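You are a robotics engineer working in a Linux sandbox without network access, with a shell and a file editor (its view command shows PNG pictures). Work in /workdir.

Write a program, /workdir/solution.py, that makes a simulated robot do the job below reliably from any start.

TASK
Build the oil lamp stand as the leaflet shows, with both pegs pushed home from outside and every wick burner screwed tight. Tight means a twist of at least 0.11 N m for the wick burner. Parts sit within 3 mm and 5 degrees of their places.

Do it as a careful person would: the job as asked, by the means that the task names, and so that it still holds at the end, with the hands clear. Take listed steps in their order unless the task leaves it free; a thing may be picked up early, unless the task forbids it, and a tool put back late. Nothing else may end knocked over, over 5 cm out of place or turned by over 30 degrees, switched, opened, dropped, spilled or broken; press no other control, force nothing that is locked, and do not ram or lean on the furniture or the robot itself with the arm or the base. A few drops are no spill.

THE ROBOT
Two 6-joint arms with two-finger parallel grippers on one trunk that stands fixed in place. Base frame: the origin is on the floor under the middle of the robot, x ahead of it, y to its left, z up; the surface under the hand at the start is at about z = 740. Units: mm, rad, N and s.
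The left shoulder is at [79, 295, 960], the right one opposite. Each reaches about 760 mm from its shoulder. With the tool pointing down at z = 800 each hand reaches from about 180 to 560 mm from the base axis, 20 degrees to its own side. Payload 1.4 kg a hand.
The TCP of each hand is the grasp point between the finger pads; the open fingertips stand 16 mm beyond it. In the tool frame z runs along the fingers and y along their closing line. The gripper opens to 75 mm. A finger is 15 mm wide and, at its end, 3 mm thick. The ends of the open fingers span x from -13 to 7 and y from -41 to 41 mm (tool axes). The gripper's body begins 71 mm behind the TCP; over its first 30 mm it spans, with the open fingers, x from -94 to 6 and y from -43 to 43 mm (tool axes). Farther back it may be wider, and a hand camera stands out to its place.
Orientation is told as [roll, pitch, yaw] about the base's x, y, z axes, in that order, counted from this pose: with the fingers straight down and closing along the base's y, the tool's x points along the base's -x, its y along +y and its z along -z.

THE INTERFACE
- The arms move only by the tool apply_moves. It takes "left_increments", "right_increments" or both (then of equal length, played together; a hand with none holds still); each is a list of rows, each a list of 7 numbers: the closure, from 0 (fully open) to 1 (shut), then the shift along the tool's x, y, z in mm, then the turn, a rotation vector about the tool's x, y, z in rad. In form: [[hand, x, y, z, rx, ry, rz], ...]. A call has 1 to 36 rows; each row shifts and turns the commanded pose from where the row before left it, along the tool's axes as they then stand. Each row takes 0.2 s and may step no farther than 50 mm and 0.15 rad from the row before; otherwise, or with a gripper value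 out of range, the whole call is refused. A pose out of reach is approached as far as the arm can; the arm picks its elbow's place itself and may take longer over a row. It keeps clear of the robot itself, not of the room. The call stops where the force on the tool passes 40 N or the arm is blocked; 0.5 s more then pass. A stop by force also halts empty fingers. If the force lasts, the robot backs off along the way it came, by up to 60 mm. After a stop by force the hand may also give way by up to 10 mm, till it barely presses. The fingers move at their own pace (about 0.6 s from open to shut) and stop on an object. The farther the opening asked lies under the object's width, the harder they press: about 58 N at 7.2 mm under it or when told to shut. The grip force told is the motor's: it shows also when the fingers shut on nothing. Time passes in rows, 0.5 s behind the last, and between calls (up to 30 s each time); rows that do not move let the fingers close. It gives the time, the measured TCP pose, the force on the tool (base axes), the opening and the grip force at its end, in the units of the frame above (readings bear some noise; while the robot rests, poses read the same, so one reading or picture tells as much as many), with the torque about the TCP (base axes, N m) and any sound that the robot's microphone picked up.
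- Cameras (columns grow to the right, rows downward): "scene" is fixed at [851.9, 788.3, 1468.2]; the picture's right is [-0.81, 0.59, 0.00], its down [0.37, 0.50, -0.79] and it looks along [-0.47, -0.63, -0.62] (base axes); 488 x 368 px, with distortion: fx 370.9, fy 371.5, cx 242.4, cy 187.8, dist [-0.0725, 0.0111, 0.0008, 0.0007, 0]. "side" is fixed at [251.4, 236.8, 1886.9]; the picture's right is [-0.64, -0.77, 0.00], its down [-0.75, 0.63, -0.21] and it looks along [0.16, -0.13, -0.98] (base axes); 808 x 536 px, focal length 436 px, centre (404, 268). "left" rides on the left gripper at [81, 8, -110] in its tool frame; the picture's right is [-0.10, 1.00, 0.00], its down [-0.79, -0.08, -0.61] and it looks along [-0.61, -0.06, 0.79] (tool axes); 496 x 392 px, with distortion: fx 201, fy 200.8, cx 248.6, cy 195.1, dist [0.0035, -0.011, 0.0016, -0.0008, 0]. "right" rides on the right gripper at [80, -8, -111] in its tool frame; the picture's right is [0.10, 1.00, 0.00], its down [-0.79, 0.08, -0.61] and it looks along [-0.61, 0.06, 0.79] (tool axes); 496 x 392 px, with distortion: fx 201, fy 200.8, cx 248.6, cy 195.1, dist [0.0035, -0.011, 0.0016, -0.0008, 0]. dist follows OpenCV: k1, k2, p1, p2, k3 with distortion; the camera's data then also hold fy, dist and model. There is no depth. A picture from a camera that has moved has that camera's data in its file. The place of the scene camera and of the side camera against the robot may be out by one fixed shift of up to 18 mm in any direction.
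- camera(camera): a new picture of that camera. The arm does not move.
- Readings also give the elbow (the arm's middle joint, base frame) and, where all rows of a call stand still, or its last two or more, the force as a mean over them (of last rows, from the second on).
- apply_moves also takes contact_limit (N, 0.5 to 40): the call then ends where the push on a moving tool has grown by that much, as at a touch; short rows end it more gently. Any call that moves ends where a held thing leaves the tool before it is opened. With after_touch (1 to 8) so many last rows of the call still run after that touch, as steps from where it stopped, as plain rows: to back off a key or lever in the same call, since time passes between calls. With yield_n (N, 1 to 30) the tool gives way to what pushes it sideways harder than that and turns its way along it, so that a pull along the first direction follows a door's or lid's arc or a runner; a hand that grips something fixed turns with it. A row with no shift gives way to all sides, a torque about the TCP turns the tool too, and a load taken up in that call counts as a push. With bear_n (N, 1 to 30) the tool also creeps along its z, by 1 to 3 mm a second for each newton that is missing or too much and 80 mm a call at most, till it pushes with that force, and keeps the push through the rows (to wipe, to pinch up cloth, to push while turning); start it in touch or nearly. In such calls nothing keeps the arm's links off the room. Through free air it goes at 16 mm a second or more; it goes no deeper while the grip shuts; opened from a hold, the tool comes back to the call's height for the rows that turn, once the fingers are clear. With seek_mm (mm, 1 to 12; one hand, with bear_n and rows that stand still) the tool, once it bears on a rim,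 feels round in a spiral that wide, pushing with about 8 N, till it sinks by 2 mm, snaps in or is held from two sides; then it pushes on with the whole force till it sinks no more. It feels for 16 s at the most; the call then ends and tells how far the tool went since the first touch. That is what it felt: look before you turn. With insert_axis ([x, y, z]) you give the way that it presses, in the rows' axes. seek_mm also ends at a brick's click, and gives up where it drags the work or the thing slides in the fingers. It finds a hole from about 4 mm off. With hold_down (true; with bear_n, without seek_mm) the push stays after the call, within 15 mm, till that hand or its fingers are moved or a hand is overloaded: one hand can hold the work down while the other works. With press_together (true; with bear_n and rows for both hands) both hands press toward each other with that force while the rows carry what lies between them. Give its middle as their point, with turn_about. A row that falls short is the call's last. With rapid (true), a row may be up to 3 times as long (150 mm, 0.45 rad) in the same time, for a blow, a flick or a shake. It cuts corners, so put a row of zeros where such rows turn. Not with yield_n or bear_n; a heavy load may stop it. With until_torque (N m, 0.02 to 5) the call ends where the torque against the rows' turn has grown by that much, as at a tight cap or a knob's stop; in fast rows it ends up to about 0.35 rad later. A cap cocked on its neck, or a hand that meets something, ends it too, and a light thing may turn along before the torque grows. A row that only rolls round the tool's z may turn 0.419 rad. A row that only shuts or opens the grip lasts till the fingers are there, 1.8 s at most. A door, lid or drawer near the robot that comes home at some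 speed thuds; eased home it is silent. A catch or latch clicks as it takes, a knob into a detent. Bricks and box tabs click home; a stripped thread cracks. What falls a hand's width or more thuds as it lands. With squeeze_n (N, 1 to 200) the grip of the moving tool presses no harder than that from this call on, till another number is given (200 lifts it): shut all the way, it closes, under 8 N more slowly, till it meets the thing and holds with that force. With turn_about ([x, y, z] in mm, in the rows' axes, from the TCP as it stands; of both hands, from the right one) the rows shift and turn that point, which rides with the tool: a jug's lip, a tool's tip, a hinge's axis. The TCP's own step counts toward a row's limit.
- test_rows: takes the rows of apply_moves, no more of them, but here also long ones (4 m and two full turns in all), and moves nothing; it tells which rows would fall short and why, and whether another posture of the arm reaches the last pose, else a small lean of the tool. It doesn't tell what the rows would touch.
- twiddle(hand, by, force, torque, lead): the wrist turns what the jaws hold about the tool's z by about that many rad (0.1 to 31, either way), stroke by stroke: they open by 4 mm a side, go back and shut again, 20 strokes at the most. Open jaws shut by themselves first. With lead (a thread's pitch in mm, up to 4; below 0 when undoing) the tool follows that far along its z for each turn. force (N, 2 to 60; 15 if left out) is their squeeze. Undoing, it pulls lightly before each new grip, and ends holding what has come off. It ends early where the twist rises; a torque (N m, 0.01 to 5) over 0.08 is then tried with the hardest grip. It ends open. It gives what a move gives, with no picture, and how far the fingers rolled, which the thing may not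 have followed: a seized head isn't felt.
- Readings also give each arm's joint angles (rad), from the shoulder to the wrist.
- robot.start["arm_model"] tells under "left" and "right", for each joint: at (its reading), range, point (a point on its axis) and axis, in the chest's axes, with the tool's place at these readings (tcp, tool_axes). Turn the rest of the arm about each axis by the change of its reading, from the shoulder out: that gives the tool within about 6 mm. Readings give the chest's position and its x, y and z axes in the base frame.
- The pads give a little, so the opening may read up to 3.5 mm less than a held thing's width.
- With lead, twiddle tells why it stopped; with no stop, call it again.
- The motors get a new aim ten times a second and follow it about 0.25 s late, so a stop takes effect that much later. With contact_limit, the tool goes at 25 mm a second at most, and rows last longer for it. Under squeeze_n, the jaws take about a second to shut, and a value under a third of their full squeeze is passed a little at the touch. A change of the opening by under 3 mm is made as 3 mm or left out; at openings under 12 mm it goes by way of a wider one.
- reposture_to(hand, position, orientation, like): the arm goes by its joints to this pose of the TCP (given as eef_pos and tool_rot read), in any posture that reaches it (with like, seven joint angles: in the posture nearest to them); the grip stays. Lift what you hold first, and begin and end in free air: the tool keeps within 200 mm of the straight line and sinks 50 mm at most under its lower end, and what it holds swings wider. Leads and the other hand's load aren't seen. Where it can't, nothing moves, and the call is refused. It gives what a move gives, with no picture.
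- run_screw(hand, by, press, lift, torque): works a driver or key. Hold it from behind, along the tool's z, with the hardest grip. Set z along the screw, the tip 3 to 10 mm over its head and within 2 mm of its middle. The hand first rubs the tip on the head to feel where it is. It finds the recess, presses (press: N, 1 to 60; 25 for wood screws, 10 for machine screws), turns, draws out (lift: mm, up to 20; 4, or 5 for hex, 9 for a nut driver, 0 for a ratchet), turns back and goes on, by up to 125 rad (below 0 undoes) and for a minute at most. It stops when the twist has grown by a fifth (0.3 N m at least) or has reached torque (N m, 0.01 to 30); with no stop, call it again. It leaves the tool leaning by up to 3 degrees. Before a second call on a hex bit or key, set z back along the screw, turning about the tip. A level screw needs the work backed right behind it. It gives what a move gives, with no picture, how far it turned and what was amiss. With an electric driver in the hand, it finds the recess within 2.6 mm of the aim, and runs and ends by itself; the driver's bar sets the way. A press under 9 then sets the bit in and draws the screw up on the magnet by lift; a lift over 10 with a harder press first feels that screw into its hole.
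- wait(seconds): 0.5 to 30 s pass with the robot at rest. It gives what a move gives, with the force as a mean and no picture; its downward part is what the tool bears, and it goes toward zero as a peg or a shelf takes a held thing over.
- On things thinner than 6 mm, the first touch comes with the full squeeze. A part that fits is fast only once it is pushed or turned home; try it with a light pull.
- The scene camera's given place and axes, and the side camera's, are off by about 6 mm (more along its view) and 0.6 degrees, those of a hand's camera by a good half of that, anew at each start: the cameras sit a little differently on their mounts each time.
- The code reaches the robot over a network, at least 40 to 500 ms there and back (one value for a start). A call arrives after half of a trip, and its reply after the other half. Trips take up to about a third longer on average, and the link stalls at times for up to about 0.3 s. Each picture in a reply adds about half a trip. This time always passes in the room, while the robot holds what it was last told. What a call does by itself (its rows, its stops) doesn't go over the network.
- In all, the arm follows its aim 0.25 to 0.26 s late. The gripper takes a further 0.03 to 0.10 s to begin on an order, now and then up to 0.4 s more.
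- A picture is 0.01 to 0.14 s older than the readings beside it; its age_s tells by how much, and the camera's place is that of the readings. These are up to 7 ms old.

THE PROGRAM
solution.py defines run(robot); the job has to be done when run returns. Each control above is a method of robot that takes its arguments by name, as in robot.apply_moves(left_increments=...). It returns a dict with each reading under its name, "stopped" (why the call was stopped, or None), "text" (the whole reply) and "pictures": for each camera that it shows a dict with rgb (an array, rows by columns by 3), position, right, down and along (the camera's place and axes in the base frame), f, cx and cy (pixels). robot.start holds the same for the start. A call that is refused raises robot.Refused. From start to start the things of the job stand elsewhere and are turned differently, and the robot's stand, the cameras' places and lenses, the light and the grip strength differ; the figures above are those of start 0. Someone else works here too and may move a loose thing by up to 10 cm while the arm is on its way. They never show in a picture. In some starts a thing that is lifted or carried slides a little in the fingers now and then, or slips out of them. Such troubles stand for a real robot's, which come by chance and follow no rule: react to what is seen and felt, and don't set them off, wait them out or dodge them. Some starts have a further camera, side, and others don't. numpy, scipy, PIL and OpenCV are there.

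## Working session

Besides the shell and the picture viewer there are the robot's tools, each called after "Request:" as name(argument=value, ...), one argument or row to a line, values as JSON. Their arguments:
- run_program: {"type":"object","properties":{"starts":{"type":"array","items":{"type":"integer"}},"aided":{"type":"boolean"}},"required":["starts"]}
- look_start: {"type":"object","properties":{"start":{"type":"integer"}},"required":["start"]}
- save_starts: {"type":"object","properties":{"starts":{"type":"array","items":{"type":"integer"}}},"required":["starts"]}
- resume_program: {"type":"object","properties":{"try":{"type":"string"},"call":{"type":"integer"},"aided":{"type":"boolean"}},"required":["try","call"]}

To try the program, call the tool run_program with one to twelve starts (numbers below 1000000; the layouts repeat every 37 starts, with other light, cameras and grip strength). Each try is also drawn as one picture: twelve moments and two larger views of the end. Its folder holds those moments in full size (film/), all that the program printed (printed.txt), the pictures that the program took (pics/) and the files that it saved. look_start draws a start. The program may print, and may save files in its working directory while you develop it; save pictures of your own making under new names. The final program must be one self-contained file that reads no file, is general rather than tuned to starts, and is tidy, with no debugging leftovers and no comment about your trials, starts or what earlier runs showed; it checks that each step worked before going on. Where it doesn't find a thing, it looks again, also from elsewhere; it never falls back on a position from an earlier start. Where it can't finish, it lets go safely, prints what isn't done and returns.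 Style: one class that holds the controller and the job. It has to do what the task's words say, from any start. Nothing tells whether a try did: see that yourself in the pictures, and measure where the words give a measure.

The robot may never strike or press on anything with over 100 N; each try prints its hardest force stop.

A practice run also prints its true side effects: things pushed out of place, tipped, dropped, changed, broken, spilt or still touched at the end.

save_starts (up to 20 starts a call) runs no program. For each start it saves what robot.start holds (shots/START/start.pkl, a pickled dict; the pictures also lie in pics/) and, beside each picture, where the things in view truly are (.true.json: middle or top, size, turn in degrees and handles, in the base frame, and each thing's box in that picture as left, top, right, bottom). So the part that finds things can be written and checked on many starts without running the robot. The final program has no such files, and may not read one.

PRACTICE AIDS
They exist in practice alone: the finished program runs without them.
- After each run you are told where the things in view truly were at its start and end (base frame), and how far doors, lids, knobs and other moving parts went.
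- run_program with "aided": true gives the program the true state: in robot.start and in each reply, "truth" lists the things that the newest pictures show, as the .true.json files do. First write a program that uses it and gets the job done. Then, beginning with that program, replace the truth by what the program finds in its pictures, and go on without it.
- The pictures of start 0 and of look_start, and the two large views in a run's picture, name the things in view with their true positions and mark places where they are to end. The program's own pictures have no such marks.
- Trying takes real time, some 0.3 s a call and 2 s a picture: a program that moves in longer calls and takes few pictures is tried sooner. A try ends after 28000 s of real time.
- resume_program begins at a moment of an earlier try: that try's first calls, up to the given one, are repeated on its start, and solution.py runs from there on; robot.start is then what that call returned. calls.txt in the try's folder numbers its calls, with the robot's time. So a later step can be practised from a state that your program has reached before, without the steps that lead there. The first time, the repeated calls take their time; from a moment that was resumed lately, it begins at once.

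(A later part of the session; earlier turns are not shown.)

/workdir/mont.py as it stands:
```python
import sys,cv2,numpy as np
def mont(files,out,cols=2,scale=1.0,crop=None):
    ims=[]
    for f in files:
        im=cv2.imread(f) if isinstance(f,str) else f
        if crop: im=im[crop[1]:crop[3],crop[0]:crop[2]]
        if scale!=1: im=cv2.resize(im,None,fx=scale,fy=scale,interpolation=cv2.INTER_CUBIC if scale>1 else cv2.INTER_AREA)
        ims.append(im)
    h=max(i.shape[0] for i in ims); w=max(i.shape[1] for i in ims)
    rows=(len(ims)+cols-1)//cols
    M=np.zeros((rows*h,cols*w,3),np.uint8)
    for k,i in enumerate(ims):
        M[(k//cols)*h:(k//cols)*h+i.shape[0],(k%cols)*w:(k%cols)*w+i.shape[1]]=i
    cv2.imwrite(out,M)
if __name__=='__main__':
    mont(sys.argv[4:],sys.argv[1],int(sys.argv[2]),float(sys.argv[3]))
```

```bash
cd /workdir; cat > stat.py <<'E'
import json,glob,pickle,numpy as np
for s in range(37):
    d=pickle.load(open(f'shots/{s}/start.pkl','rb'))
    T=json.load(open(f'shots/{s}/pics/000_scene.true.json'))['things']
    print(s,[c for c in ('scene','side') if c in d],d['left_eef_pos'],d['right_eef_pos'],d['chest position'],len(T))
    from collections import defaultdict
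    D=defaultdict(list)
    for t in T: D[t['name']].append((int(t['centre'][0]),int(t['centre'][1]),int(t['yaw']))+((t['tilt'],) if t['tilt'] not in(0,) else ()))
    print('    ',' | '.join(k.split()[-1 if 'oil' not in k else 0]+' '+' '.join(str(x).replace(' ','') for x in v) for k,v in D.items()))
E
mv stat.py st.py; python3 st.py
```

```text
0 [] [323.7, 226.1, 962.9] [277.2, -434.6, 988.2] [0.1, -0.1, 960.0] 16
     base (497,5,-89) | rail (395,32,-90) | post (521,284,-147) (609,9,98) | peg (312,83,-91,90) (271,-73,-74,90) | green (704,262,98) (544,-462,144) | chimney (666,83,-68) (504,346,-164) (336,-376,-166) (762,-261,171) | yellow (423,509,-106) (388,-267,-166) | finial (628,-145,138) | burner (437,369,83)
1 [] [279.2, 183.8, 1026.7] [264.9, -64.0, 964.8] [-0.0, -0.1, 959.9] 16
     base (402,47,-91) | rail (301,81,-91) | post (530,377,-95) (507,-19,-48) | peg (178,159,-90,90) (221,-138,-88,90) | green (306,364,-100) (498,-204,96) | chimney (220,336,-129) (196,408,-116) (208,0,132) (370,-316,46) | yellow (536,93,92) (272,-271,60) | finial (269,-188,116) | burner (543,229,-23)
2 [] [308.2, 129.2, 964.3] [333.3, -208.7, 964.4] [-0.2, 0.1, 960.1] 16
     base (456,-8,-88) | rail (327,12,-87) | post (567,16,-144) (299,-338,-166) | peg (244,170,-94,90) (238,-9,-83,90) | green (456,414,78) (407,-467,-136) | chimney (556,177,41) (314,494,32) (607,-313,3) (434,-355,-17) | yellow (600,300,-78) (365,-288,89) | finial (274,-418,94) | burner (353,334,103)
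3 [] [301.9, 136.4, 965.0] [291.5, -162.4, 1023.6] [-0.1, 0.0, 960.0] 16
     base (477,-48,95) | rail (341,40,-92) | post (342,303,-126) (369,-423,43) | peg (239,40,-108,90) (252,-95,-94,90) | green (550,309,62) (563,-414,81) | chimney (549,433,-141) (514,210,111) (639,-246,-162) (353,-335,-118) | yellow (339,426,-175) (434,-327,79) | finial (464,-424,-106) | burner (466,283,-169)
4 [] [318.1, 94.4, 965.5] [341.8, -194.5, 964.4] [0.1, 0.0, 960.2] 16
     base (510,-29,-90) | rail (407,64,-89) | post (616,-27,-48) (547,-517,-120) | peg (331,117,-79,90) (331,-130,-85,90) | green (296,221,135) (455,-458,12) | chimney (573,248,142) (651,151,-10) (705,-410,130) (278,-237,82) | yellow (613,335,132) (343,-266,87) | finial (629,-172,-78) | burner (293,-54,-126)
5 [] [318.1, 93.4, 965.5] [309.9, -119.3, 992.1] [0.1, -0.1, 960.0] 16
     base (399,-67,-93) | rail (287,-46,-89) | post (494,331,-33) (541,-106,-169) | peg (192,84,-107,90) (210,-97,-90,90) | green (421,319,175) (403,-378,-52) | chimney (315,233,-80) (512,266,141) (463,-461,-47) (296,-349,-89) | yellow (201,252,6) (217,-412,-59) | finial (519,22,-117) | burner (504,113,-21)
6 [] [276.0, 441.8, 987.8] [334.8, -208.6, 964.4] [-0.1, -0.0, 960.1] 16
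     base (466,-29,-92) | rail (343,33,-85) | post (437,265,161) (428,-466,45) | peg (221,91,-78,90) (249,-48,-78,90) | green (378,454,-173) (306,-402,-16) | chimney (358,381,-15) (572,227,-179) (254,-156,-135) (463,-328,-28) | yellow (616,367,-84) (584,19,-28) | finial (566,-130,-81) | burner (446,404,126)
7 [] [235.4, 491.4, 961.7] [283.3, -429.3, 961.7] [0.1, 0.1, 960.1] 16
     base (494,32,-88) | rail (371,116,-92) | post (635,134,94) (600,61,8) | peg (302,111,-86,90) (284,-49,-87,90) | green (568,569,128) (478,-368,88) | chimney (476,289,53) (653,412,-69) (674,-70,-179) (287,-165,104) | yellow (619,311,115) (663,18,85) | finial (348,-303,78) | burner (541,358,-90)
8 [] [316.2, 234.0, 1019.6] [263.5, -64.5, 1010.9] [0.1, -0.0, 960.1] 16
     base (396,112,-90) | rail (291,120,-90) | post (497,65,165) (409,-276,79) | peg (171,198,-95,90) (185,-18,-51,90) | green (325,371,42) (487,-354,168) | chimney (520,194,-144) (216,293,-89) (555,-182,152) (211,-110,-15) | yellow (455,425,-47) (402,-199,-117) | finial (439,-143,176) | burner (177,363,-108)
9 [] [336.5, 207.6, 963.8] [291.1, -418.4, 995.5] [-0.2, 0.0, 960.0] 16
     base (456,70,-90) | rail (342,71,-88) | post (601,159,131) (565,-132,-63) | peg (233,138,-115,90) (276,-51,-84,90) | green (561,261,-1) (492,-393,-13) | chimney (561,329,-14) (298,546,-161) (613,-260,130) (509,-188,85) | yellow (323,473,-32) (396,-233,-122) | finial (232,-152,-40) | burner (258,281,153)
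10 [] [288.2, 271.5, 964.6] [307.9, -375.9, 959.5] [0.1, -0.1, 960.0] 16
     base (436,176,-90) | rail (335,128,-90) | post (300,456,-112) (610,76,-160) | peg (247,60,-101,90) (339,-128,-65,90) | green (535,477,-87) (276,-145,-76) | chimney (419,454,170) (238,517,32) (370,-378,180) (584,-55,-90) | yellow (261,278,83) (625,-139,-139) | finial (435,-157,159) | burner (543,251,131)
11 [] [298.2, 322.9, 999.5] [305.4, -380.1, 958.8] [0.1, -0.0, 960.1] 16
     base (394,87,-91) | rail (294,-11,-90) | post (475,510,14) (417,-318,-22) | peg (189,220,-84,90) (211,-76,-92,90) | green (517,189,-89) (497,49,121) | chimney (615,292,-142) (224,416,7) (292,-296,116) (572,-223,-136) | yellow (367,460,151) (436,-175,142) | finial (592,-316,10) | burner (446,404,-93)
12 [] [356.2, 262.3, 963.4] [301.1, -392.7, 961.3] [0.0, -0.0, 960.1] 16
     base (419,59,-89) | rail (298,131,-85) | post (315,389,-90) (574,105,-34) | peg (185,73,-106,90) (209,-47,-106,90) | green (513,279,-3) (262,-136,-121) | chimney (383,460,85) (482,488,-136) (470,-197,152) (220,-242,106) | yellow (237,450,-63) (311,-213,-148) | finial (538,-119,-107) | burner (203,261,13)
13 [] [308.9, 122.0, 990.8] [252.4, -472.6, 1020.5] [0.0, 0.0, 960.0] 16
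     base (460,-79,-92) | rail (337,41,-92) | post (499,256,-54) (669,-409,10) | peg (278,105,-90,90) (249,-132,-86,90) | green (582,59,170) (678,-323,-79) | chimney (333,336,-40) (573,320,130) (544,-507,48) (373,-409,15) | yellow (256,415,-15) (261,-211,141) | finial (498,-368,22) | burner (257,-55,146)
14 [] [270.0, 290.5, 992.1] [307.9, -374.9, 961.3] [-0.0, -0.1, 959.9] 16
     base (400,107,-89) | rail (270,102,-90) | post (513,243,15) (321,-220,147) | peg (201,177,-90,90) (206,83,-118,90) | green (234,441,93) (504,21,-160) | chimney (394,423,69) (606,431,-16) (400,-291,139) (350,-150,173) | yellow (317,385,134) (559,-145,7) | finial (467,-341,-166) | burner (382,572,26)
15 [] [342.0, 199.3, 964.1] [320.0, -83.6, 964.7] [-0.0, 0.0, 960.1] 16
     base (456,20,-90) | rail (334,25,-92) | post (556,43,114) (559,-13,150) | peg (237,22,-114,90) (254,-76,-103,90) | green (577,174,91) (438,-259,-24) | chimney (403,308,64) (394,441,-68) (401,-329,-12) (595,-225,-138) | yellow (322,466,27) (325,-261,78) | finial (460,-424,13) | burner (228,220,85)
16 [] [285.0, 175.1, 1014.2] [315.8, -103.8, 964.8] [0.1, -0.1, 960.1] 16
     base (397,29,-91) | rail (293,59,-89) | post (204,241,16) (498,-207,71) | peg (209,100,-115,90) (204,23,-83,90) | green (237,347,-55) (563,-324,-1) | chimney (361,537,-65) (495,238,117) (341,-315,64) (249,-213,-100) | yellow (492,318,-88) (334,-244,-113) | finial (414,-284,54) | burner (379,417,-148)
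17 [] [334.4, 322.5, 963.9] [269.1, -10.8, 965.0] [-0.1, 0.1, 960.0] 16
     base (413,127,-88) | rail (288,157,-88) | post (374,406,-102) (491,-135,-148) | peg (204,219,-88,90) (186,51,-92,90) | green (569,228,-2) (533,-18,105) | chimney (357,538,-174) (507,369,98) (394,-173,146) (401,-258,-125) | yellow (225,416,-50) (212,-190,17) | finial (577,-173,-65) | burner (193,298,29)
18 [] [316.5, 238.8, 994.5] [320.3, -86.6, 964.1] [0.1, -0.0, 960.0] 16
     base (506,170,-90) | rail (396,152,91) | post (669,398,144) (708,-105,139) | peg (299,272,-110,90) (332,-15,-112,90) | green (288,195,54) (333,-219,124) | chimney (339,420,68) (385,504,90) (363,-144,-84) (524,-272,-144) | yellow (623,164,64) (646,73,93) | finial (428,-130,-116) | burner (448,651,-9)
19 [] [349.0, 186.0, 965.1] [290.1, -163.9, 1025.3] [-0.2, -0.1, 960.0] 16
     base (446,-57,-89) | rail (326,-44,-87) | post (584,-29,158) (558,-110,134) | peg (251,-32,-102,90) (243,-162,-98,90) | green (560,290,107) (332,-357,27) | chimney (442,244,11) (356,291,17) (487,-309,82) (247,-454,131) | yellow (559,164,-72) (455,-479,10) | finial (635,-250,119) | burner (245,-98,170)
20 [] [315.3, 238.2, 986.7] [302.1, -392.1, 1001.7] [-0.0, 0.1, 960.0] 16
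     base (454,113,-89) | rail (350,73,-89) | post (573,464,110) (592,-50,-49) | peg (279,237,-64,90) (226,82,-64,90) | green (507,460,5) (377,-282,14) | chimney (241,340,104) (344,345,-137) (574,106,-39) (439,-278,-179) | yellow (344,477,-108) (405,-199,-133) | finial (537,-142,-85) | burner (597,340,-70)
21 [] [316.2, 238.7, 963.6] [297.4, -404.3, 962.3] [0.1, 0.1, 959.9] 16
     base (466,100,93) | rail (333,105,-90) | post (293,425,85) (581,65,-155) | peg (273,253,-107,90) (278,37,-83,90) | green (356,357,-95) (540,-309,86) | chimney (442,368,105) (332,530,-82) (340,-224,-108) (242,-191,-66) | yellow (631,450,40) (418,-350,109) | finial (398,-182,-76) | burner (393,478,58)
22 [] [333.1, 214.4, 964.4] [256.5, -93.4, 996.4] [0.0, -0.0, 960.1] 16
     base (406,20,-90) | rail (300,56,-88) | post (550,106,137) (511,32,111) | peg (231,68,-103,90) (189,-66,-95,90) | green (300,316,107) (662,-251,-34) | chimney (213,469,88) (529,185,38) (501,-238,-4) (333,-256,171) | yellow (541,292,-98) (538,-115,101) | finial (217,-459,-6,90) | burner (320,505,-64)
23 [] [252.9, 474.0, 961.5] [315.4, -104.8, 964.5] [-0.2, -0.1, 960.2] 16
     base (496,68,-88) | rail (368,81,-88) | post (509,447,2) (296,-266,13) | peg (299,164,-71,90) (297,-45,-119,90) | green (602,214,179) (644,-115,-71) | chimney (666,400,-169) (336,357,-91) (424,-284,110) (352,-327,90) | yellow (641,76,-5) (641,-38,-16) | finial (448,-205,80) | burner (385,462,-45)
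24 [] [281.0, 433.4, 964.3] [330.4, -214.4, 965.5] [0.0, 0.0, 959.9] 16
     base (481,-2,-88) | rail (286,86,-91) | post (334,355,-143) (201,-353,-35) | peg (186,116,-66,90) (220,-19,-73,90) | green (225,341,160) (332,-248,-87) | chimney (503,459,-8) (466,296,79) (308,-157,68) (196,-180,91) | yellow (371,203,-77) (325,-383,-40) | finial (551,-289,-89) | burner (296,436,39)
25 [] [293.2, 158.7, 1025.0] [301.5, -137.8, 964.5] [-0.1, 0.1, 960.0] 16
     base (466,-38,-95) | rail (336,-72,-89) | post (538,286,95) (366,-371,110) | peg (264,98,-64,90) (240,-169,-105,90) | green (355,253,-39) (658,-295,26) | chimney (586,86,-145) (477,237,16) (411,-297,-62) (357,-442,-153) | yellow (448,356,-167) (580,-20,116) | finial (538,-458,-179) | burner (367,359,78)
26 [] [325.0, 226.4, 965.1] [280.8, -428.9, 961.5] [-0.2, 0.2, 960.1] 16
     base (566,5,-83) | rail (443,77,-90) | post (715,395,-103) (707,-99,146) | peg (345,190,-119,90) (336,-82,-63,90) | green (700,250,97) (414,-372,-15) | chimney (523,384,145) (377,341,164) (402,-199,36) (450,-263,90) | yellow (497,519,-168) (711,-33,177) | finial (679,-212,-163) | burner (344,58,109)
27 [] [270.1, 44.4, 965.4] [325.3, -222.5, 964.2] [0.0, 0.0, 960.0] 16
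     base (401,-47,-90) | rail (300,-20,-92) | post (316,224,-20) (397,-314,55) | peg (212,-50,-75,90) (229,-229,-103,90) | green (525,415,46) (332,-379,2) | chimney (283,304,-35) (378,328,41) (622,-275,49) (524,-120,-1) | yellow (458,250,118) (346,-500,47) | finial (288,-270,-131) | burner (404,445,-91)
28 [] [319.1, 234.9, 963.9] [266.1, -50.7, 964.4] [0.1, 0.1, 960.1] 16
     base (410,60,-90) | rail (300,74,95) | post (430,513,97) (356,-261,-38) | peg (218,246,-104,90) (176,-37,-89,90) | green (413,412,75) (275,-250,-168) | chimney (345,431,170) (277,542,-12) (561,122,129) (291,-180,97) | yellow (567,436,171) (193,-242,-132) | finial (385,-191,-54) | burner (208,46,30)
29 [] [315.7, 240.4, 1018.3] [264.4, -69.5, 1011.5] [-0.0, 0.0, 960.3] 16
     base (506,70,-90) | rail (371,2,-90) | post (491,390,-158) (629,-66,-50) | peg (417,263,-93,90) (307,29,-78,90) | green (601,315,-88) (621,-177,117) | chimney (667,384,-155) (550,453,126) (486,-358,-143) (294,-244,126) | yellow (343,484,165) (606,110,-63) | finial (687,-261,157) | burner (371,252,149)
30 [] [327.9, 220.9, 986.7] [280.6, -438.2, 961.9] [0.0, -0.2, 959.9] 16
     base (447,84,-90) | rail (336,25,-91) | post (535,296,17) (574,-99,-8) | peg (231,83,-69,90) (275,-63,-83,90) | green (243,202,-79) (377,-404,-117) | chimney (545,7,-138) (529,374,68) (492,-205,167) (274,-388,-74) | yellow (431,484,159) (651,-439,-167) | finial (596,-178,-11) | burner (345,294,169)
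31 [] [310.6, 242.7, 1006.3] [293.0, -410.7, 961.2] [0.1, 0.1, 960.0] 16
     base (540,67,-90) | rail (382,82,-88) | post (314,295,-165) (673,-93,-166) | peg (304,183,-106,90) (296,-45,-100,90) | green (450,527,43) (680,-204,48) | chimney (326,445,-73) (667,239,146) (298,-125,39) (484,-376,-138) | yellow (598,448,-93) (495,-185,175) | finial (669,51,-37) | burner (462,398,-117)
32 [] [337.5, 205.2, 963.9] [306.2, -298.7, 961.0] [-0.1, -0.1, 959.9] 16
     base (420,68,-90) | rail (285,71,-90) | post (245,336,-74) (429,-213,51) | peg (231,134,-97,90) (203,-20,-92,90) | green (592,308,2) (288,-307,-104) | chimney (431,397,41) (519,245,56) (306,-400,-120) (232,-219,-73) | yellow (229,444,-37) (634,-253,-126) | finial (526,10,178) | burner (455,479,127)
33 [] [328.0, 221.5, 963.9] [314.5, -103.2, 964.5] [-0.1, 0.1, 960.2] 16
     base (515,12,-91) | rail (380,-60,-87) | post (654,247,19) (358,-402,142) | peg (300,127,-66,90) (284,-5,-73,90) | green (649,314,7) (292,-170,137) | chimney (635,153,-57) (376,353,-21) (358,-314,-33) (471,-320,-30) | yellow (308,441,113) (462,-431,-2) | finial (665,11,62) | burner (352,278,90)
34 [] [334.3, 209.2, 985.7] [270.6, -448.7, 961.6] [0.2, 0.0, 960.1] 16
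     base (502,-10,-89) | rail (381,-42,-93) | post (445,304,-87) (598,-231,-3) | peg (304,119,-104,90) (287,-137,-60,90) | green (673,328,-148) (622,-111,139) | chimney (363,201,2) (300,241,12) (494,-356,-123) (339,-358,-139) | yellow (562,321,119) (601,36,-33) | finial (589,-317,-60) | burner (298,-62,82)
35 [] [317.5, 102.7, 964.8] [347.9, -189.9, 964.1] [-0.0, -0.1, 960.0] 16
     base (404,-7,-91) | rail (304,-53,-91) | post (518,359,-83) (625,-192,-90) | peg (222,132,-100,90) (184,3,-96,90) | green (527,65,35) (535,-460,4) | chimney (386,317,-127) (194,253,-175) (363,-312,8) (660,-374,12) | yellow (536,219,2) (511,-114,106) | finial (374,-450,163) | burner (276,215,70)
36 [] [275.2, 443.5, 984.1] [343.5, -191.9, 964.5] [-0.1, -0.1, 959.8] 16
     base (544,-66,-91) | rail (446,-24,-90) | post (668,136,108) (408,-338,132) | peg (390,113,-101,90) (360,-206,-84,90) | green (670,-66,175) (626,-344,178) | chimney (487,355,67) (445,264,-14) (660,-264,-130) (559,-379,-56) | yellow (405,349,-128) (765,-354,94) | finial (399,-516,-11) | burner (380,-110,-97)
```

Request:
look_start(
  start=22,
)

```text
clock: 0.0
left_eef_pos: [333.1, 214.4, 964.4]
left_tool_rot: [0.009, -0.007, -0.007]
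left_force: [0.6, -0.7, -0.2]
left_ft_torque: [0.02, 0.01, -0.01]
left_finger_gap: 75.0
left_finger_force: 0.1
left_joint angles: [0.271, 0.211, 0.0, 1.651, 1.274, 1.581, 0.262]
left_elbow: [132.8, 280.1, 1218.0]
right_eef_pos: [256.5, -93.4, 996.4]
right_tool_rot: [-0.005, -0.005, 0.012]
right_force: [-0.2, 1.0, -0.5]
right_ft_torque: [-0.04, -0.01, -0.03]
right_finger_gap: 75.0
right_finger_force: 0.1
right_joint angles: [0.714, 0.173, 0.0, 1.573, 1.396, 1.578, 0.702]
right_elbow: [109.2, -257.0, 1220.1]
chest position: [0.0, -0.0, 960.1]
chest axes: [[1.0, 0.0, 0.0], [0.0, 1.0, 0.0], [0.0, 0.0, 1.0]]
pictures: runs/003_start22/pics/000_scene.png, runs/003_start22/pics/000_right.png, runs/003_start22/pics/000_left.png, runs/003_start22/pics/000_side.png
```

```bash
cd /workdir; python3 -c "
import pickle,numpy as np
for s in range(37):
    d=pickle.load(open(f'shots/{s}/start.pkl','rb'))
    P=d['pictures']
    print(s,[(c,P[c]['rgb'].shape[:2],round(P[c]['f']),np.round(P[c]['position']).astype(int).tolist()) for c in P])
"; ls; ls pics
```

```text
0 [('scene', (368, 488), 371, [852, 788, 1468]), ('right', (392, 496), 201, [199, -442, 1101]), ('left', (392, 496), 201, [243, 235, 1075]), ('side', (536, 808), 436, [251, 237, 1887])]
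1 [('scene', (368, 488), 460, [70, 1059, 1552]), ('right', (392, 496), 201, [184, -73, 1075]), ('left', (392, 496), 201, [198, 192, 1138]), ('side', (536, 808), 736, [640, 33, 1771])]
2 [('scene', (368, 488), 460, [780, -633, 1992]), ('right', (392, 496), 201, [253, -218, 1075]), ('left', (392, 496), 201, [228, 137, 1076]), ('side', (536, 808), 565, [106, 156, 1852])]
3 [('scene', (368, 488), 332, [803, 483, 1625]), ('right', (392, 496), 201, [211, -172, 1135]), ('left', (392, 496), 201, [223, 147, 1077]), ('side', (536, 808), 499, [166, -156, 1836])]
4 [('scene', (368, 488), 372, [860, -701, 1501]), ('right', (392, 496), 201, [262, -205, 1075]), ('left', (392, 496), 201, [239, 105, 1078]), ('side', (536, 808), 736, [76, 42, 2137])]
5 [('scene', (368, 488), 351, [743, -558, 1543]), ('right', (392, 496), 201, [231, -128, 1104]), ('left', (392, 496), 201, [237, 103, 1078]), ('side', (536, 808), 736, [-102, 1008, 2125])]
6 [('scene', (368, 488), 306, [624, 669, 1516]), ('right', (392, 496), 201, [254, -218, 1075]), ('left', (392, 496), 201, [196, 449, 1101]), ('side', (536, 808), 592, [59, 196, 1776])]
7 [('scene', (368, 488), 389, [45, -296, 1713]), ('right', (392, 496), 201, [204, -435, 1074]), ('left', (392, 496), 201, [156, 498, 1075]), ('side', (536, 808), 625, [274, 227, 1874])]
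8 [('scene', (368, 488), 385, [739, -377, 1633]), ('right', (392, 496), 201, [184, -73, 1122]), ('left', (392, 496), 201, [236, 241, 1132]), ('side', (536, 808), 736, [-194, -445, 1910])]
9 [('scene', (368, 488), 361, [815, 650, 1585]), ('right', (392, 496), 201, [212, -425, 1107]), ('left', (392, 496), 201, [255, 216, 1076]), ('side', (536, 808), 547, [15, 167, 1824])]
10 [('scene', (368, 488), 376, [712, -559, 1491]), ('right', (392, 496), 201, [230, -382, 1072]), ('left', (392, 496), 201, [207, 279, 1076]), ('side', (536, 808), 480, [221, -133, 1817])]
11 [('scene', (368, 488), 356, [677, 814, 1459]), ('right', (392, 496), 201, [227, -387, 1072]), ('left', (392, 496), 201, [218, 332, 1112]), ('side', (536, 808), 671, [169, 158, 1858])]
12 [('scene', (368, 488), 340, [558, -539, 1640]), ('right', (392, 496), 201, [222, -399, 1074]), ('left', (392, 496), 201, [277, 270, 1076]), ('side', (536, 808), 578, [88, -106, 1846])]
13 [('scene', (368, 488), 329, [256, 721, 1588]), ('right', (392, 496), 201, [172, -479, 1132]), ('left', (392, 496), 201, [228, 131, 1103]), ('side', (536, 808), 548, [-38, 250, 2203])]
14 [('scene', (368, 488), 331, [584, -401, 1674]), ('right', (392, 496), 201, [230, -382, 1074]), ('left', (392, 496), 201, [189, 297, 1104]), ('side', (536, 808), 535, [70, 347, 1787])]
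15 [('scene', (368, 488), 447, [773, -655, 1429]), ('right', (392, 496), 201, [241, -93, 1076]), ('left', (392, 496), 201, [261, 206, 1076]), ('side', (536, 808), 547, [200, -629, 1580])]
16 [('scene', (368, 488), 359, [678, 762, 1503]), ('right', (392, 496), 201, [235, -113, 1075]), ('left', (392, 496), 201, [205, 184, 1126]), ('side', (536, 808), 736, [32, 313, 2157])]
17 [('scene', (368, 488), 460, [-44, -530, 1892]), ('right', (392, 496), 201, [190, -21, 1077]), ('left', (392, 496), 201, [255, 331, 1074]), ('side', (536, 808), 736, [738, 335, 2052])]
18 [('scene', (368, 488), 359, [-23, 792, 1541]), ('right', (392, 496), 201, [240, -96, 1075]), ('left', (392, 496), 201, [236, 245, 1106]), ('side', (536, 808), 736, [19, 125, 2183])]
19 [('scene', (368, 488), 334, [750, 320, 1688]), ('right', (392, 496), 201, [210, -174, 1137]), ('left', (392, 496), 201, [269, 194, 1077]), ('side', (536, 808), 736, [11, -265, 2142])]
20 [('scene', (368, 488), 332, [642, 715, 1519]), ('right', (392, 496), 201, [224, -399, 1114]), ('left', (392, 496), 201, [234, 246, 1099]), ('side', (536, 808), 666, [203, 125, 1833])]
21 [('scene', (368, 488), 460, [689, 1062, 1698]), ('right', (392, 496), 201, [219, -411, 1074]), ('left', (392, 496), 201, [235, 246, 1076]), ('side', (536, 808), 619, [211, 153, 1825])]
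22 [('scene', (368, 488), 460, [179, 1090, 1733]), ('right', (392, 496), 201, [175, -102, 1107]), ('left', (392, 496), 201, [252, 221, 1076]), ('side', (536, 808), 636, [466, 346, 2267])]
23 [('scene', (368, 488), 364, [807, -570, 1505]), ('right', (392, 496), 201, [235, -114, 1075]), ('left', (392, 496), 201, [174, 481, 1074]), ('side', (536, 808), 658, [44, -275, 2118])]
24 [('scene', (368, 488), 320, [645, 744, 1440]), ('right', (392, 496), 201, [250, -224, 1076]), ('left', (392, 496), 201, [202, 441, 1077]), ('side', (536, 808), 608, [137, 221, 1832])]
25 [('scene', (368, 488), 355, [626, 671, 1471]), ('right', (392, 496), 201, [222, -148, 1076]), ('left', (392, 496), 201, [213, 168, 1137]), ('side', (536, 808), 672, [107, 247, 2123])]
26 [('scene', (368, 488), 339, [805, 686, 1551]), ('right', (392, 496), 201, [203, -436, 1074]), ('left', (392, 496), 201, [243, 234, 1077]), ('side', (536, 808), 486, [200, 219, 1826])]
27 [('scene', (368, 488), 361, [667, 646, 1534]), ('right', (392, 496), 201, [245, -232, 1075]), ('left', (392, 496), 201, [188, 53, 1076]), ('side', (536, 808), 706, [161, -70, 1865])]
28 [('scene', (368, 488), 373, [181, 811, 1531]), ('right', (392, 496), 201, [186, -60, 1075]), ('left', (392, 496), 201, [238, 242, 1075]), ('side', (536, 808), 736, [609, 94, 2159])]
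29 [('scene', (368, 488), 460, [-67, 1506, 1777]), ('right', (392, 496), 201, [183, -78, 1122]), ('left', (392, 496), 201, [236, 248, 1130]), ('side', (536, 808), 736, [671, 317, 2217])]
30 [('scene', (368, 488), 460, [777, 1121, 1578]), ('right', (392, 496), 201, [202, -445, 1074]), ('left', (392, 496), 201, [247, 229, 1098]), ('side', (536, 808), 449, [172, 316, 1834])]
31 [('scene', (368, 488), 400, [804, 683, 1597]), ('right', (392, 496), 201, [214, -418, 1073]), ('left', (392, 496), 201, [232, 252, 1118]), ('side', (536, 808), 663, [168, 460, 2128])]
32 [('scene', (368, 488), 347, [737, 526, 1611]), ('right', (392, 496), 201, [226, -309, 1071]), ('left', (392, 496), 201, [258, 214, 1076]), ('side', (536, 808), 579, [217, -150, 1838])]
33 [('scene', (368, 488), 358, [681, 773, 1436]), ('right', (392, 496), 201, [234, -113, 1076]), ('left', (392, 496), 201, [248, 230, 1076]), ('side', (536, 808), 433, [233, 57, 1880])]
34 [('scene', (368, 488), 359, [700, 663, 1454]), ('right', (392, 496), 201, [192, -456, 1074]), ('left', (392, 496), 201, [255, 218, 1098]), ('side', (536, 808), 565, [187, -302, 1787])]
35 [('scene', (368, 488), 349, [669, 595, 1495]), ('right', (392, 496), 201, [267, -197, 1075]), ('left', (392, 496), 201, [237, 111, 1076]), ('side', (536, 808), 656, [24, 727, 1122])]
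36 [('scene', (368, 488), 355, [698, 606, 1601]), ('right', (392, 496), 201, [263, -202, 1075]), ('left', (392, 496), 201, [196, 449, 1097]), ('side', (536, 808), 540, [164, -187, 1819])]
mont.py
pics
runs
shots
st.py
start0
v
```

View /workdir/runs/003_start22/pics/000_side.png

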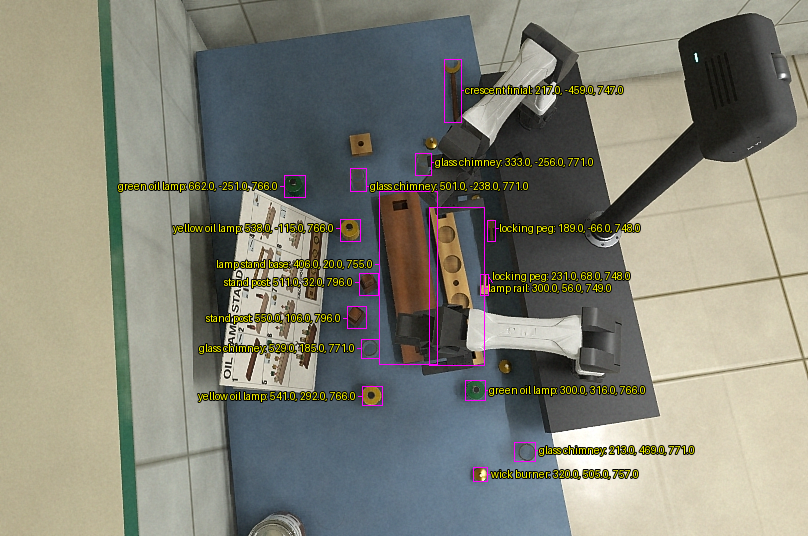

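```bash
cd /workdir; python3 -c "
from mont import *
mont(['shots/%d/pics/000_side.png'%i for i in range(1,7)],'v/a.png',2,1)
mont(['shots/%d/pics/000_side.png'%i for i in (17,19,22,24,29,35)],'v/b.png',2,1)
"
```

```text
(no output)
```

View /workdir/v/a.png

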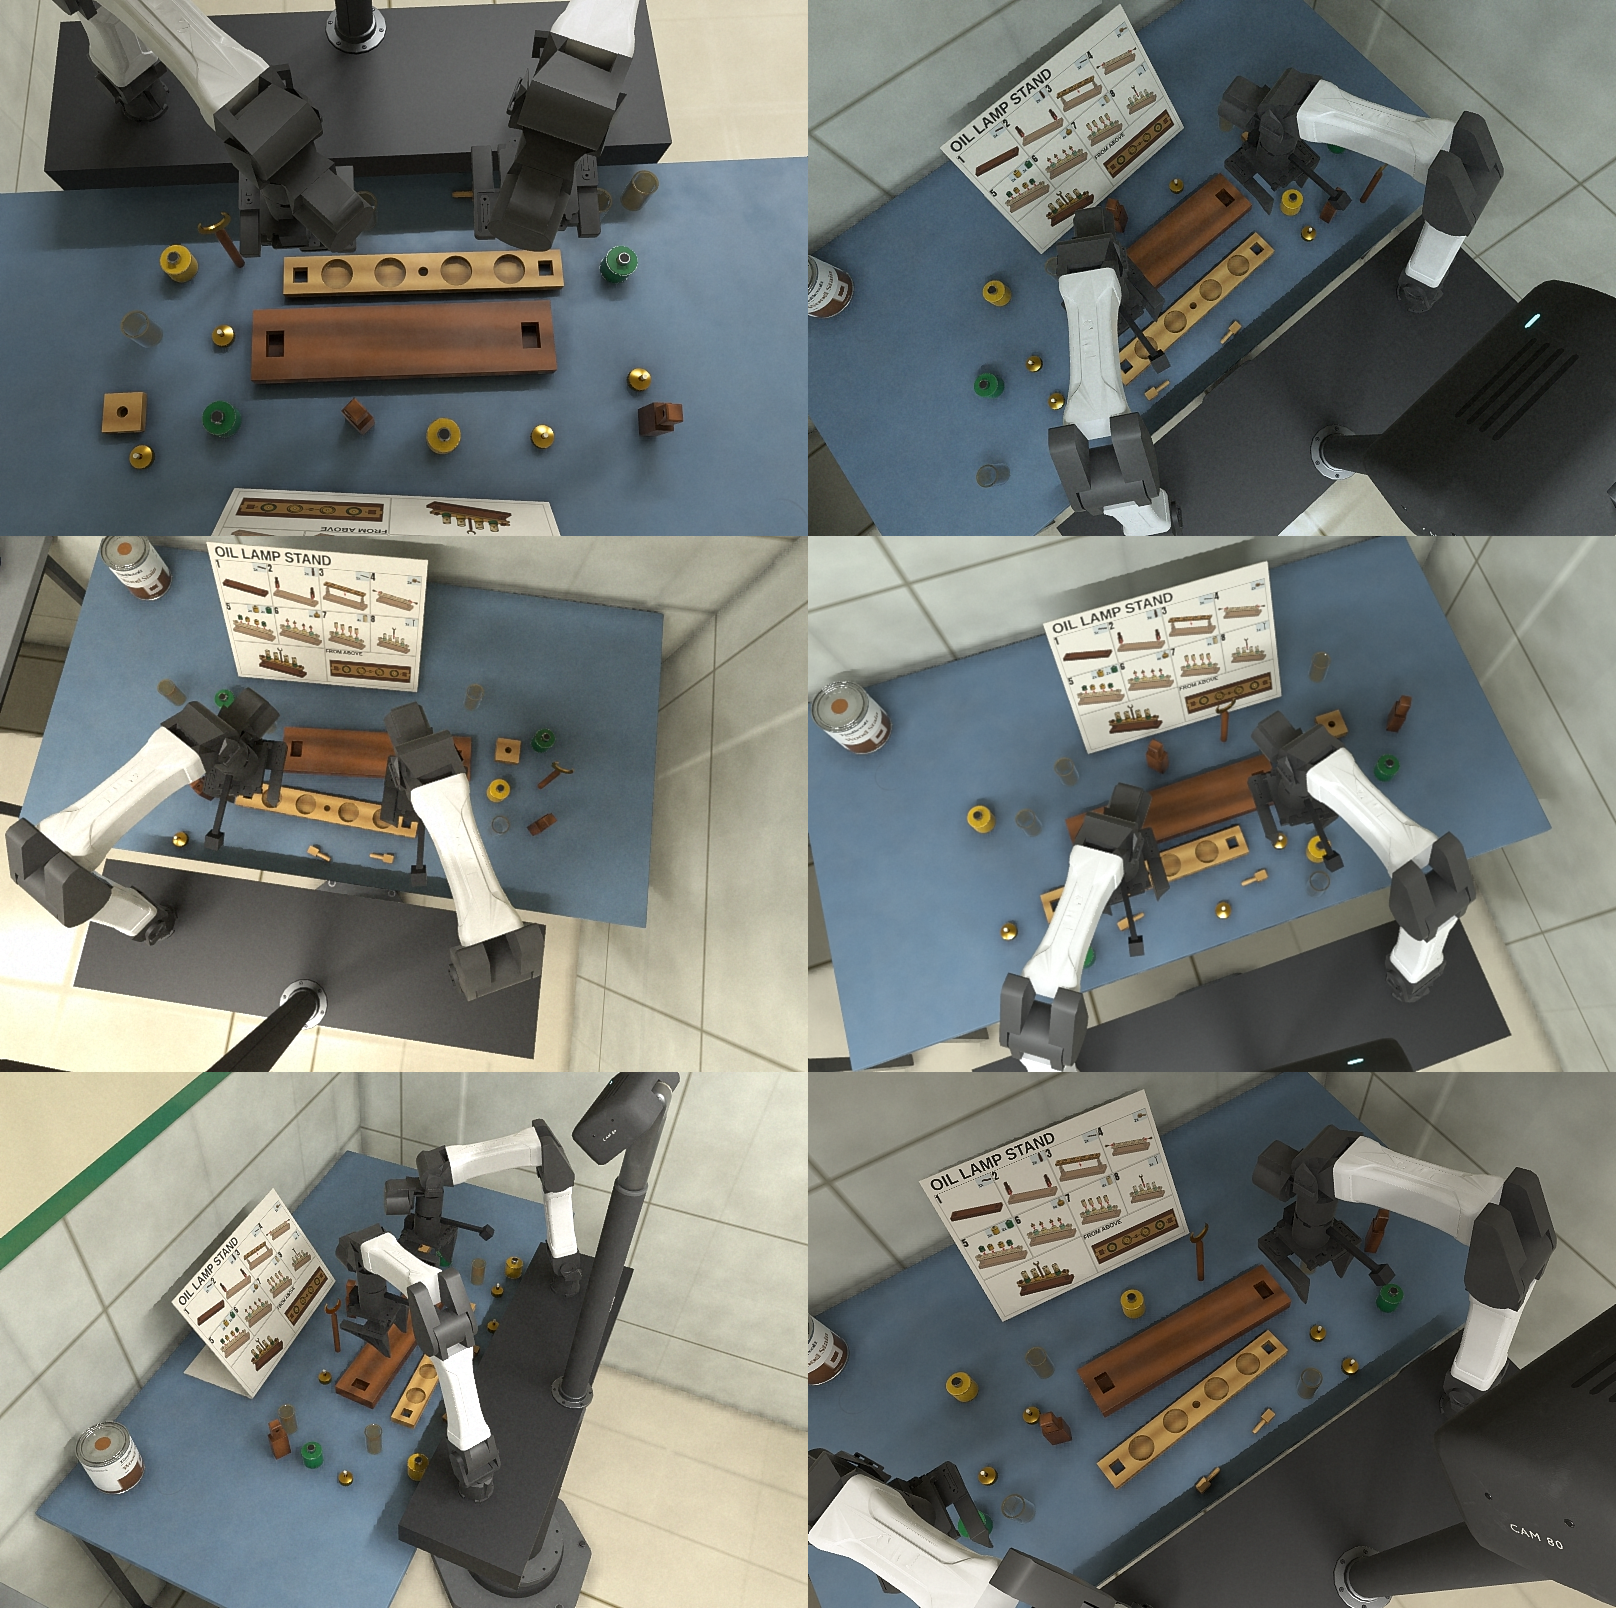

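View /workdir/v/b.png

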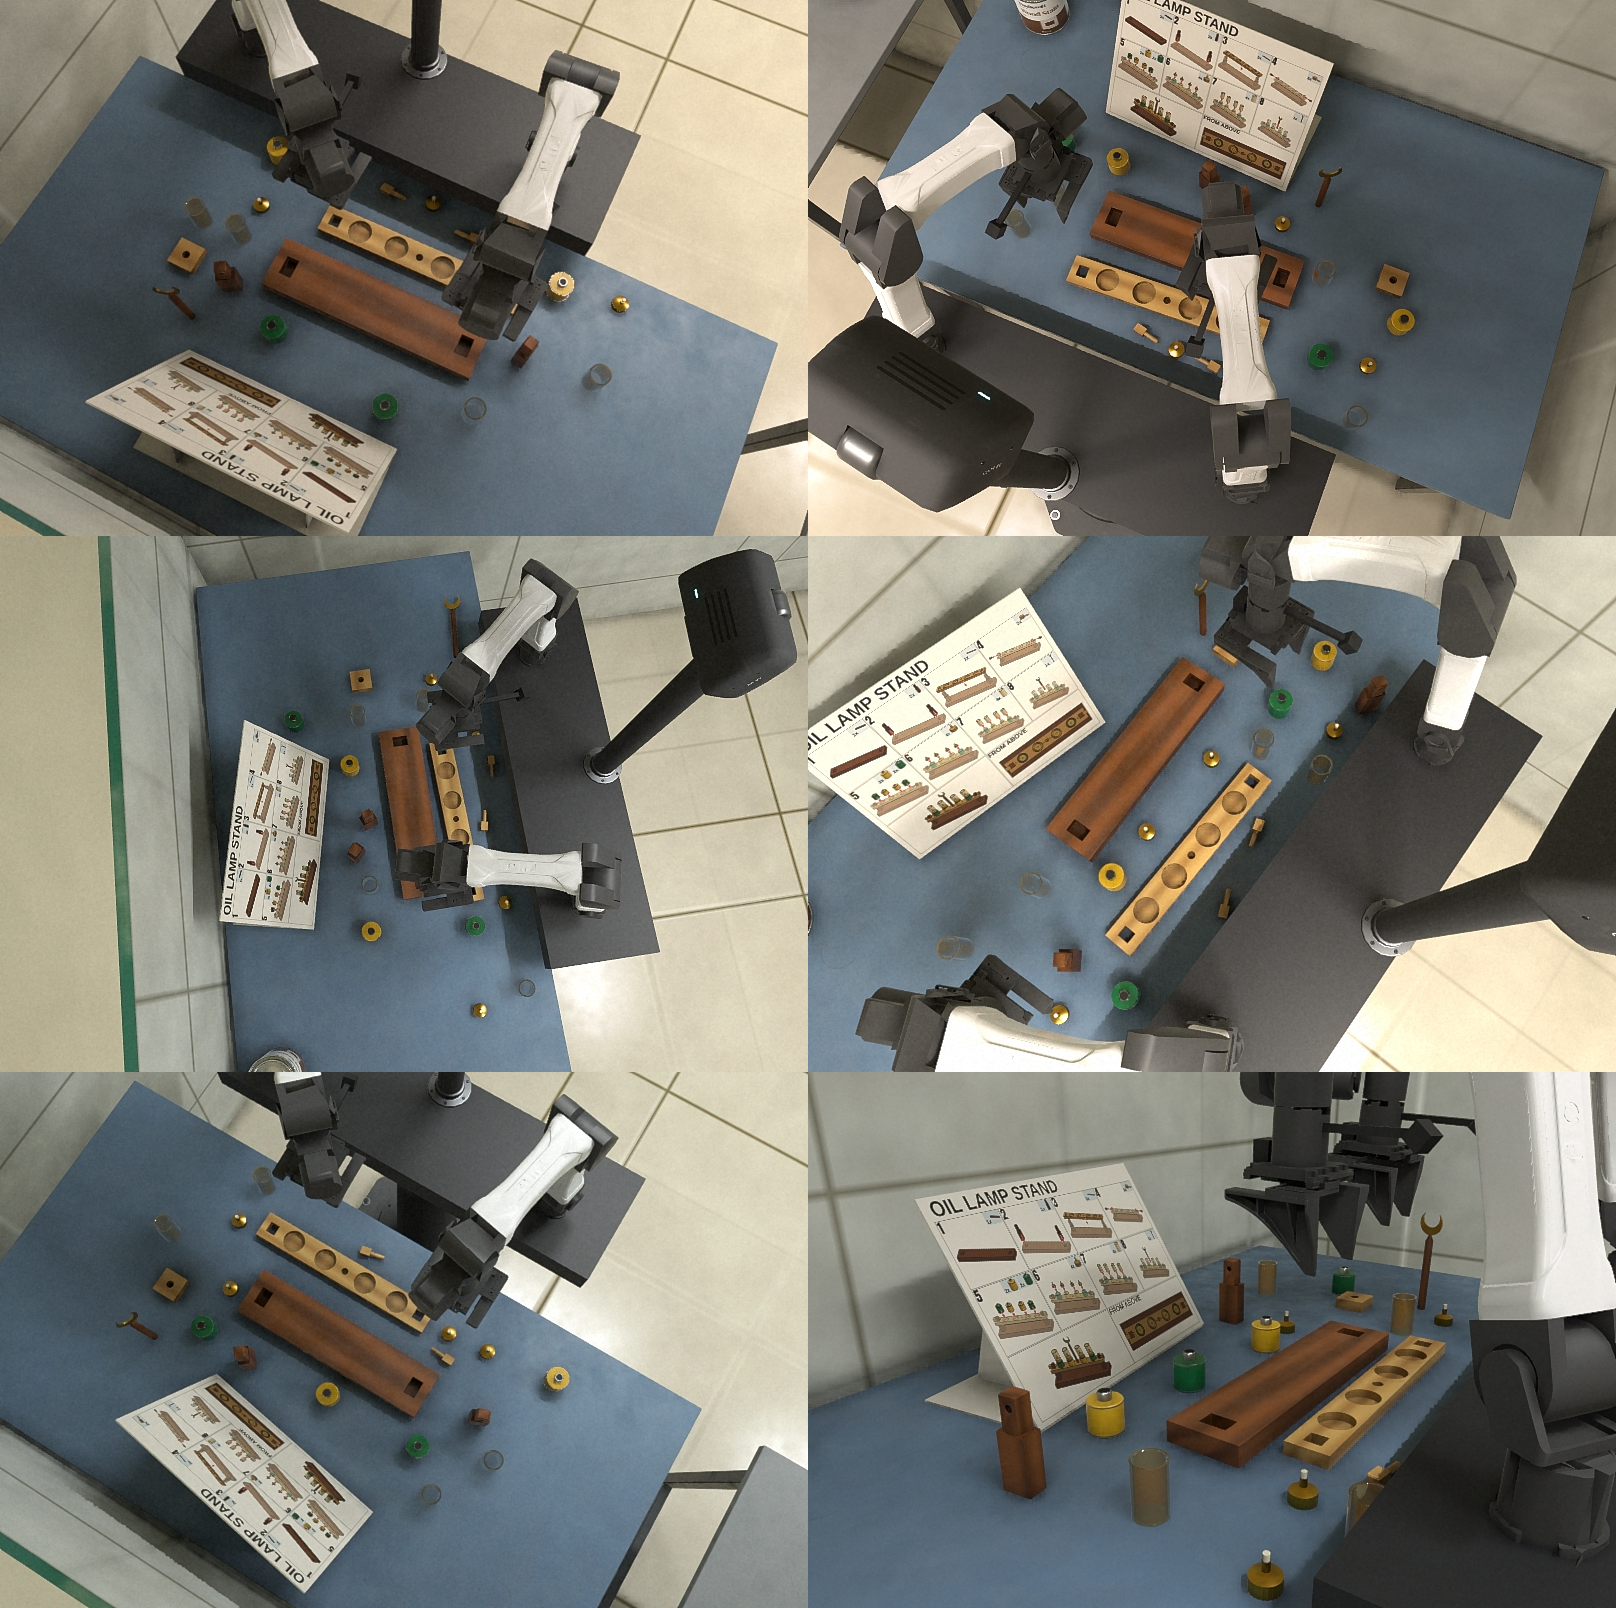

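```bash
cd /workdir; cat > solution.py <<'E'
import numpy as np, os, time, pickle, sys
from scipy.spatial.transform import Rotation as Rot
R0=np.diag([-1.,1.,-1.])
def rot(rpy): return Rot.from_euler('xyz',rpy).as_matrix()@R0
class X:
    def __init__(s,r):
        s.r=r; s.last=r.start
        s.cmd={h:(np.array(r.start[h+'_eef_pos']),rot(r.start[h+'_tool_rot'])) for h in('left','right')}
    def go(s,h,p,R,g=0,step=30,**kw):
        p0,Ra=s.cmd[h]; p=np.array(p,float)
        rv=Rot.from_matrix(Ra.T@R).as_rotvec()
        n=int(max(1,np.ceil(np.linalg.norm(p-p0)/step),np.ceil(np.linalg.norm(rv)/.12)))
        rows=[];Rc=Ra
        for i in range(n):
            rows.append([g]+list(Rc.T@((p-p0)/n))+list(rv/n)); Rc=Rc@Rot.from_rotvec(rv/n).as_matrix()
        t=time.time()
        o=s.r.apply_moves(**{h+'_increments':rows},**kw)
        s.cmd[h]=(p,R); s.last=o
        print('go',h,np.round(p,1),np.round(Rot.from_matrix(R@R0).as_euler('xyz'),3),'->',o[h+'_eef_pos'],o[h+'_tool_rot'],o[h+'_force'],o['stopped'],o['clock'],list(o.get('pictures',{})),round(time.time()-t,2))
        return o
    def cam(s,c):
        t=time.time(); o=s.r.camera(camera=c); print('cam',c,list(o['pictures']),round(time.time()-t,2),o.get('clock')); return o
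def run(robot):
    print(os.getcwd(),os.listdir('.'),sys.version,os.cpu_count(),[a for a in dir(robot) if not a.startswith('_')])
    print(robot.start.get('truth'))
    x=X(robot)
    o=x.go('left',[330,226,963],rot([0,0,0])); print(o['text']); print(o.keys())
    o=x.cam('left'); print(o['text']); print(o.keys()); print(o.get('truth'))
    x.go('left',[480,200,1000],rot([0,0,0])); x.cam('left')
    x.go('left',[540,150,1000],rot([0,-.3,0])); x.cam('left')
    x.go('left',[640,120,980],rot([0,-.3,0])); x.cam('left')
    x.go('left',[640,20,980],rot([0,-.3,0])); x.cam('left')
    x.go('left',[450,200,980],rot([0,0,0])); x.cam('left')
    x.go('left',[450,190,850],rot([0,0,0])); x.cam('left')
    x.go('left',[390,190,820],rot([0,0,0])); x.cam('left')
    x.go('left',[330,90,800],rot([0,0,0])); x.cam('left')
    x.go('left',[390,90,820],rot([0,0,0])); x.cam('left')
    x.cam('scene');x.cam('side')
E
```

```text
(no output)
```

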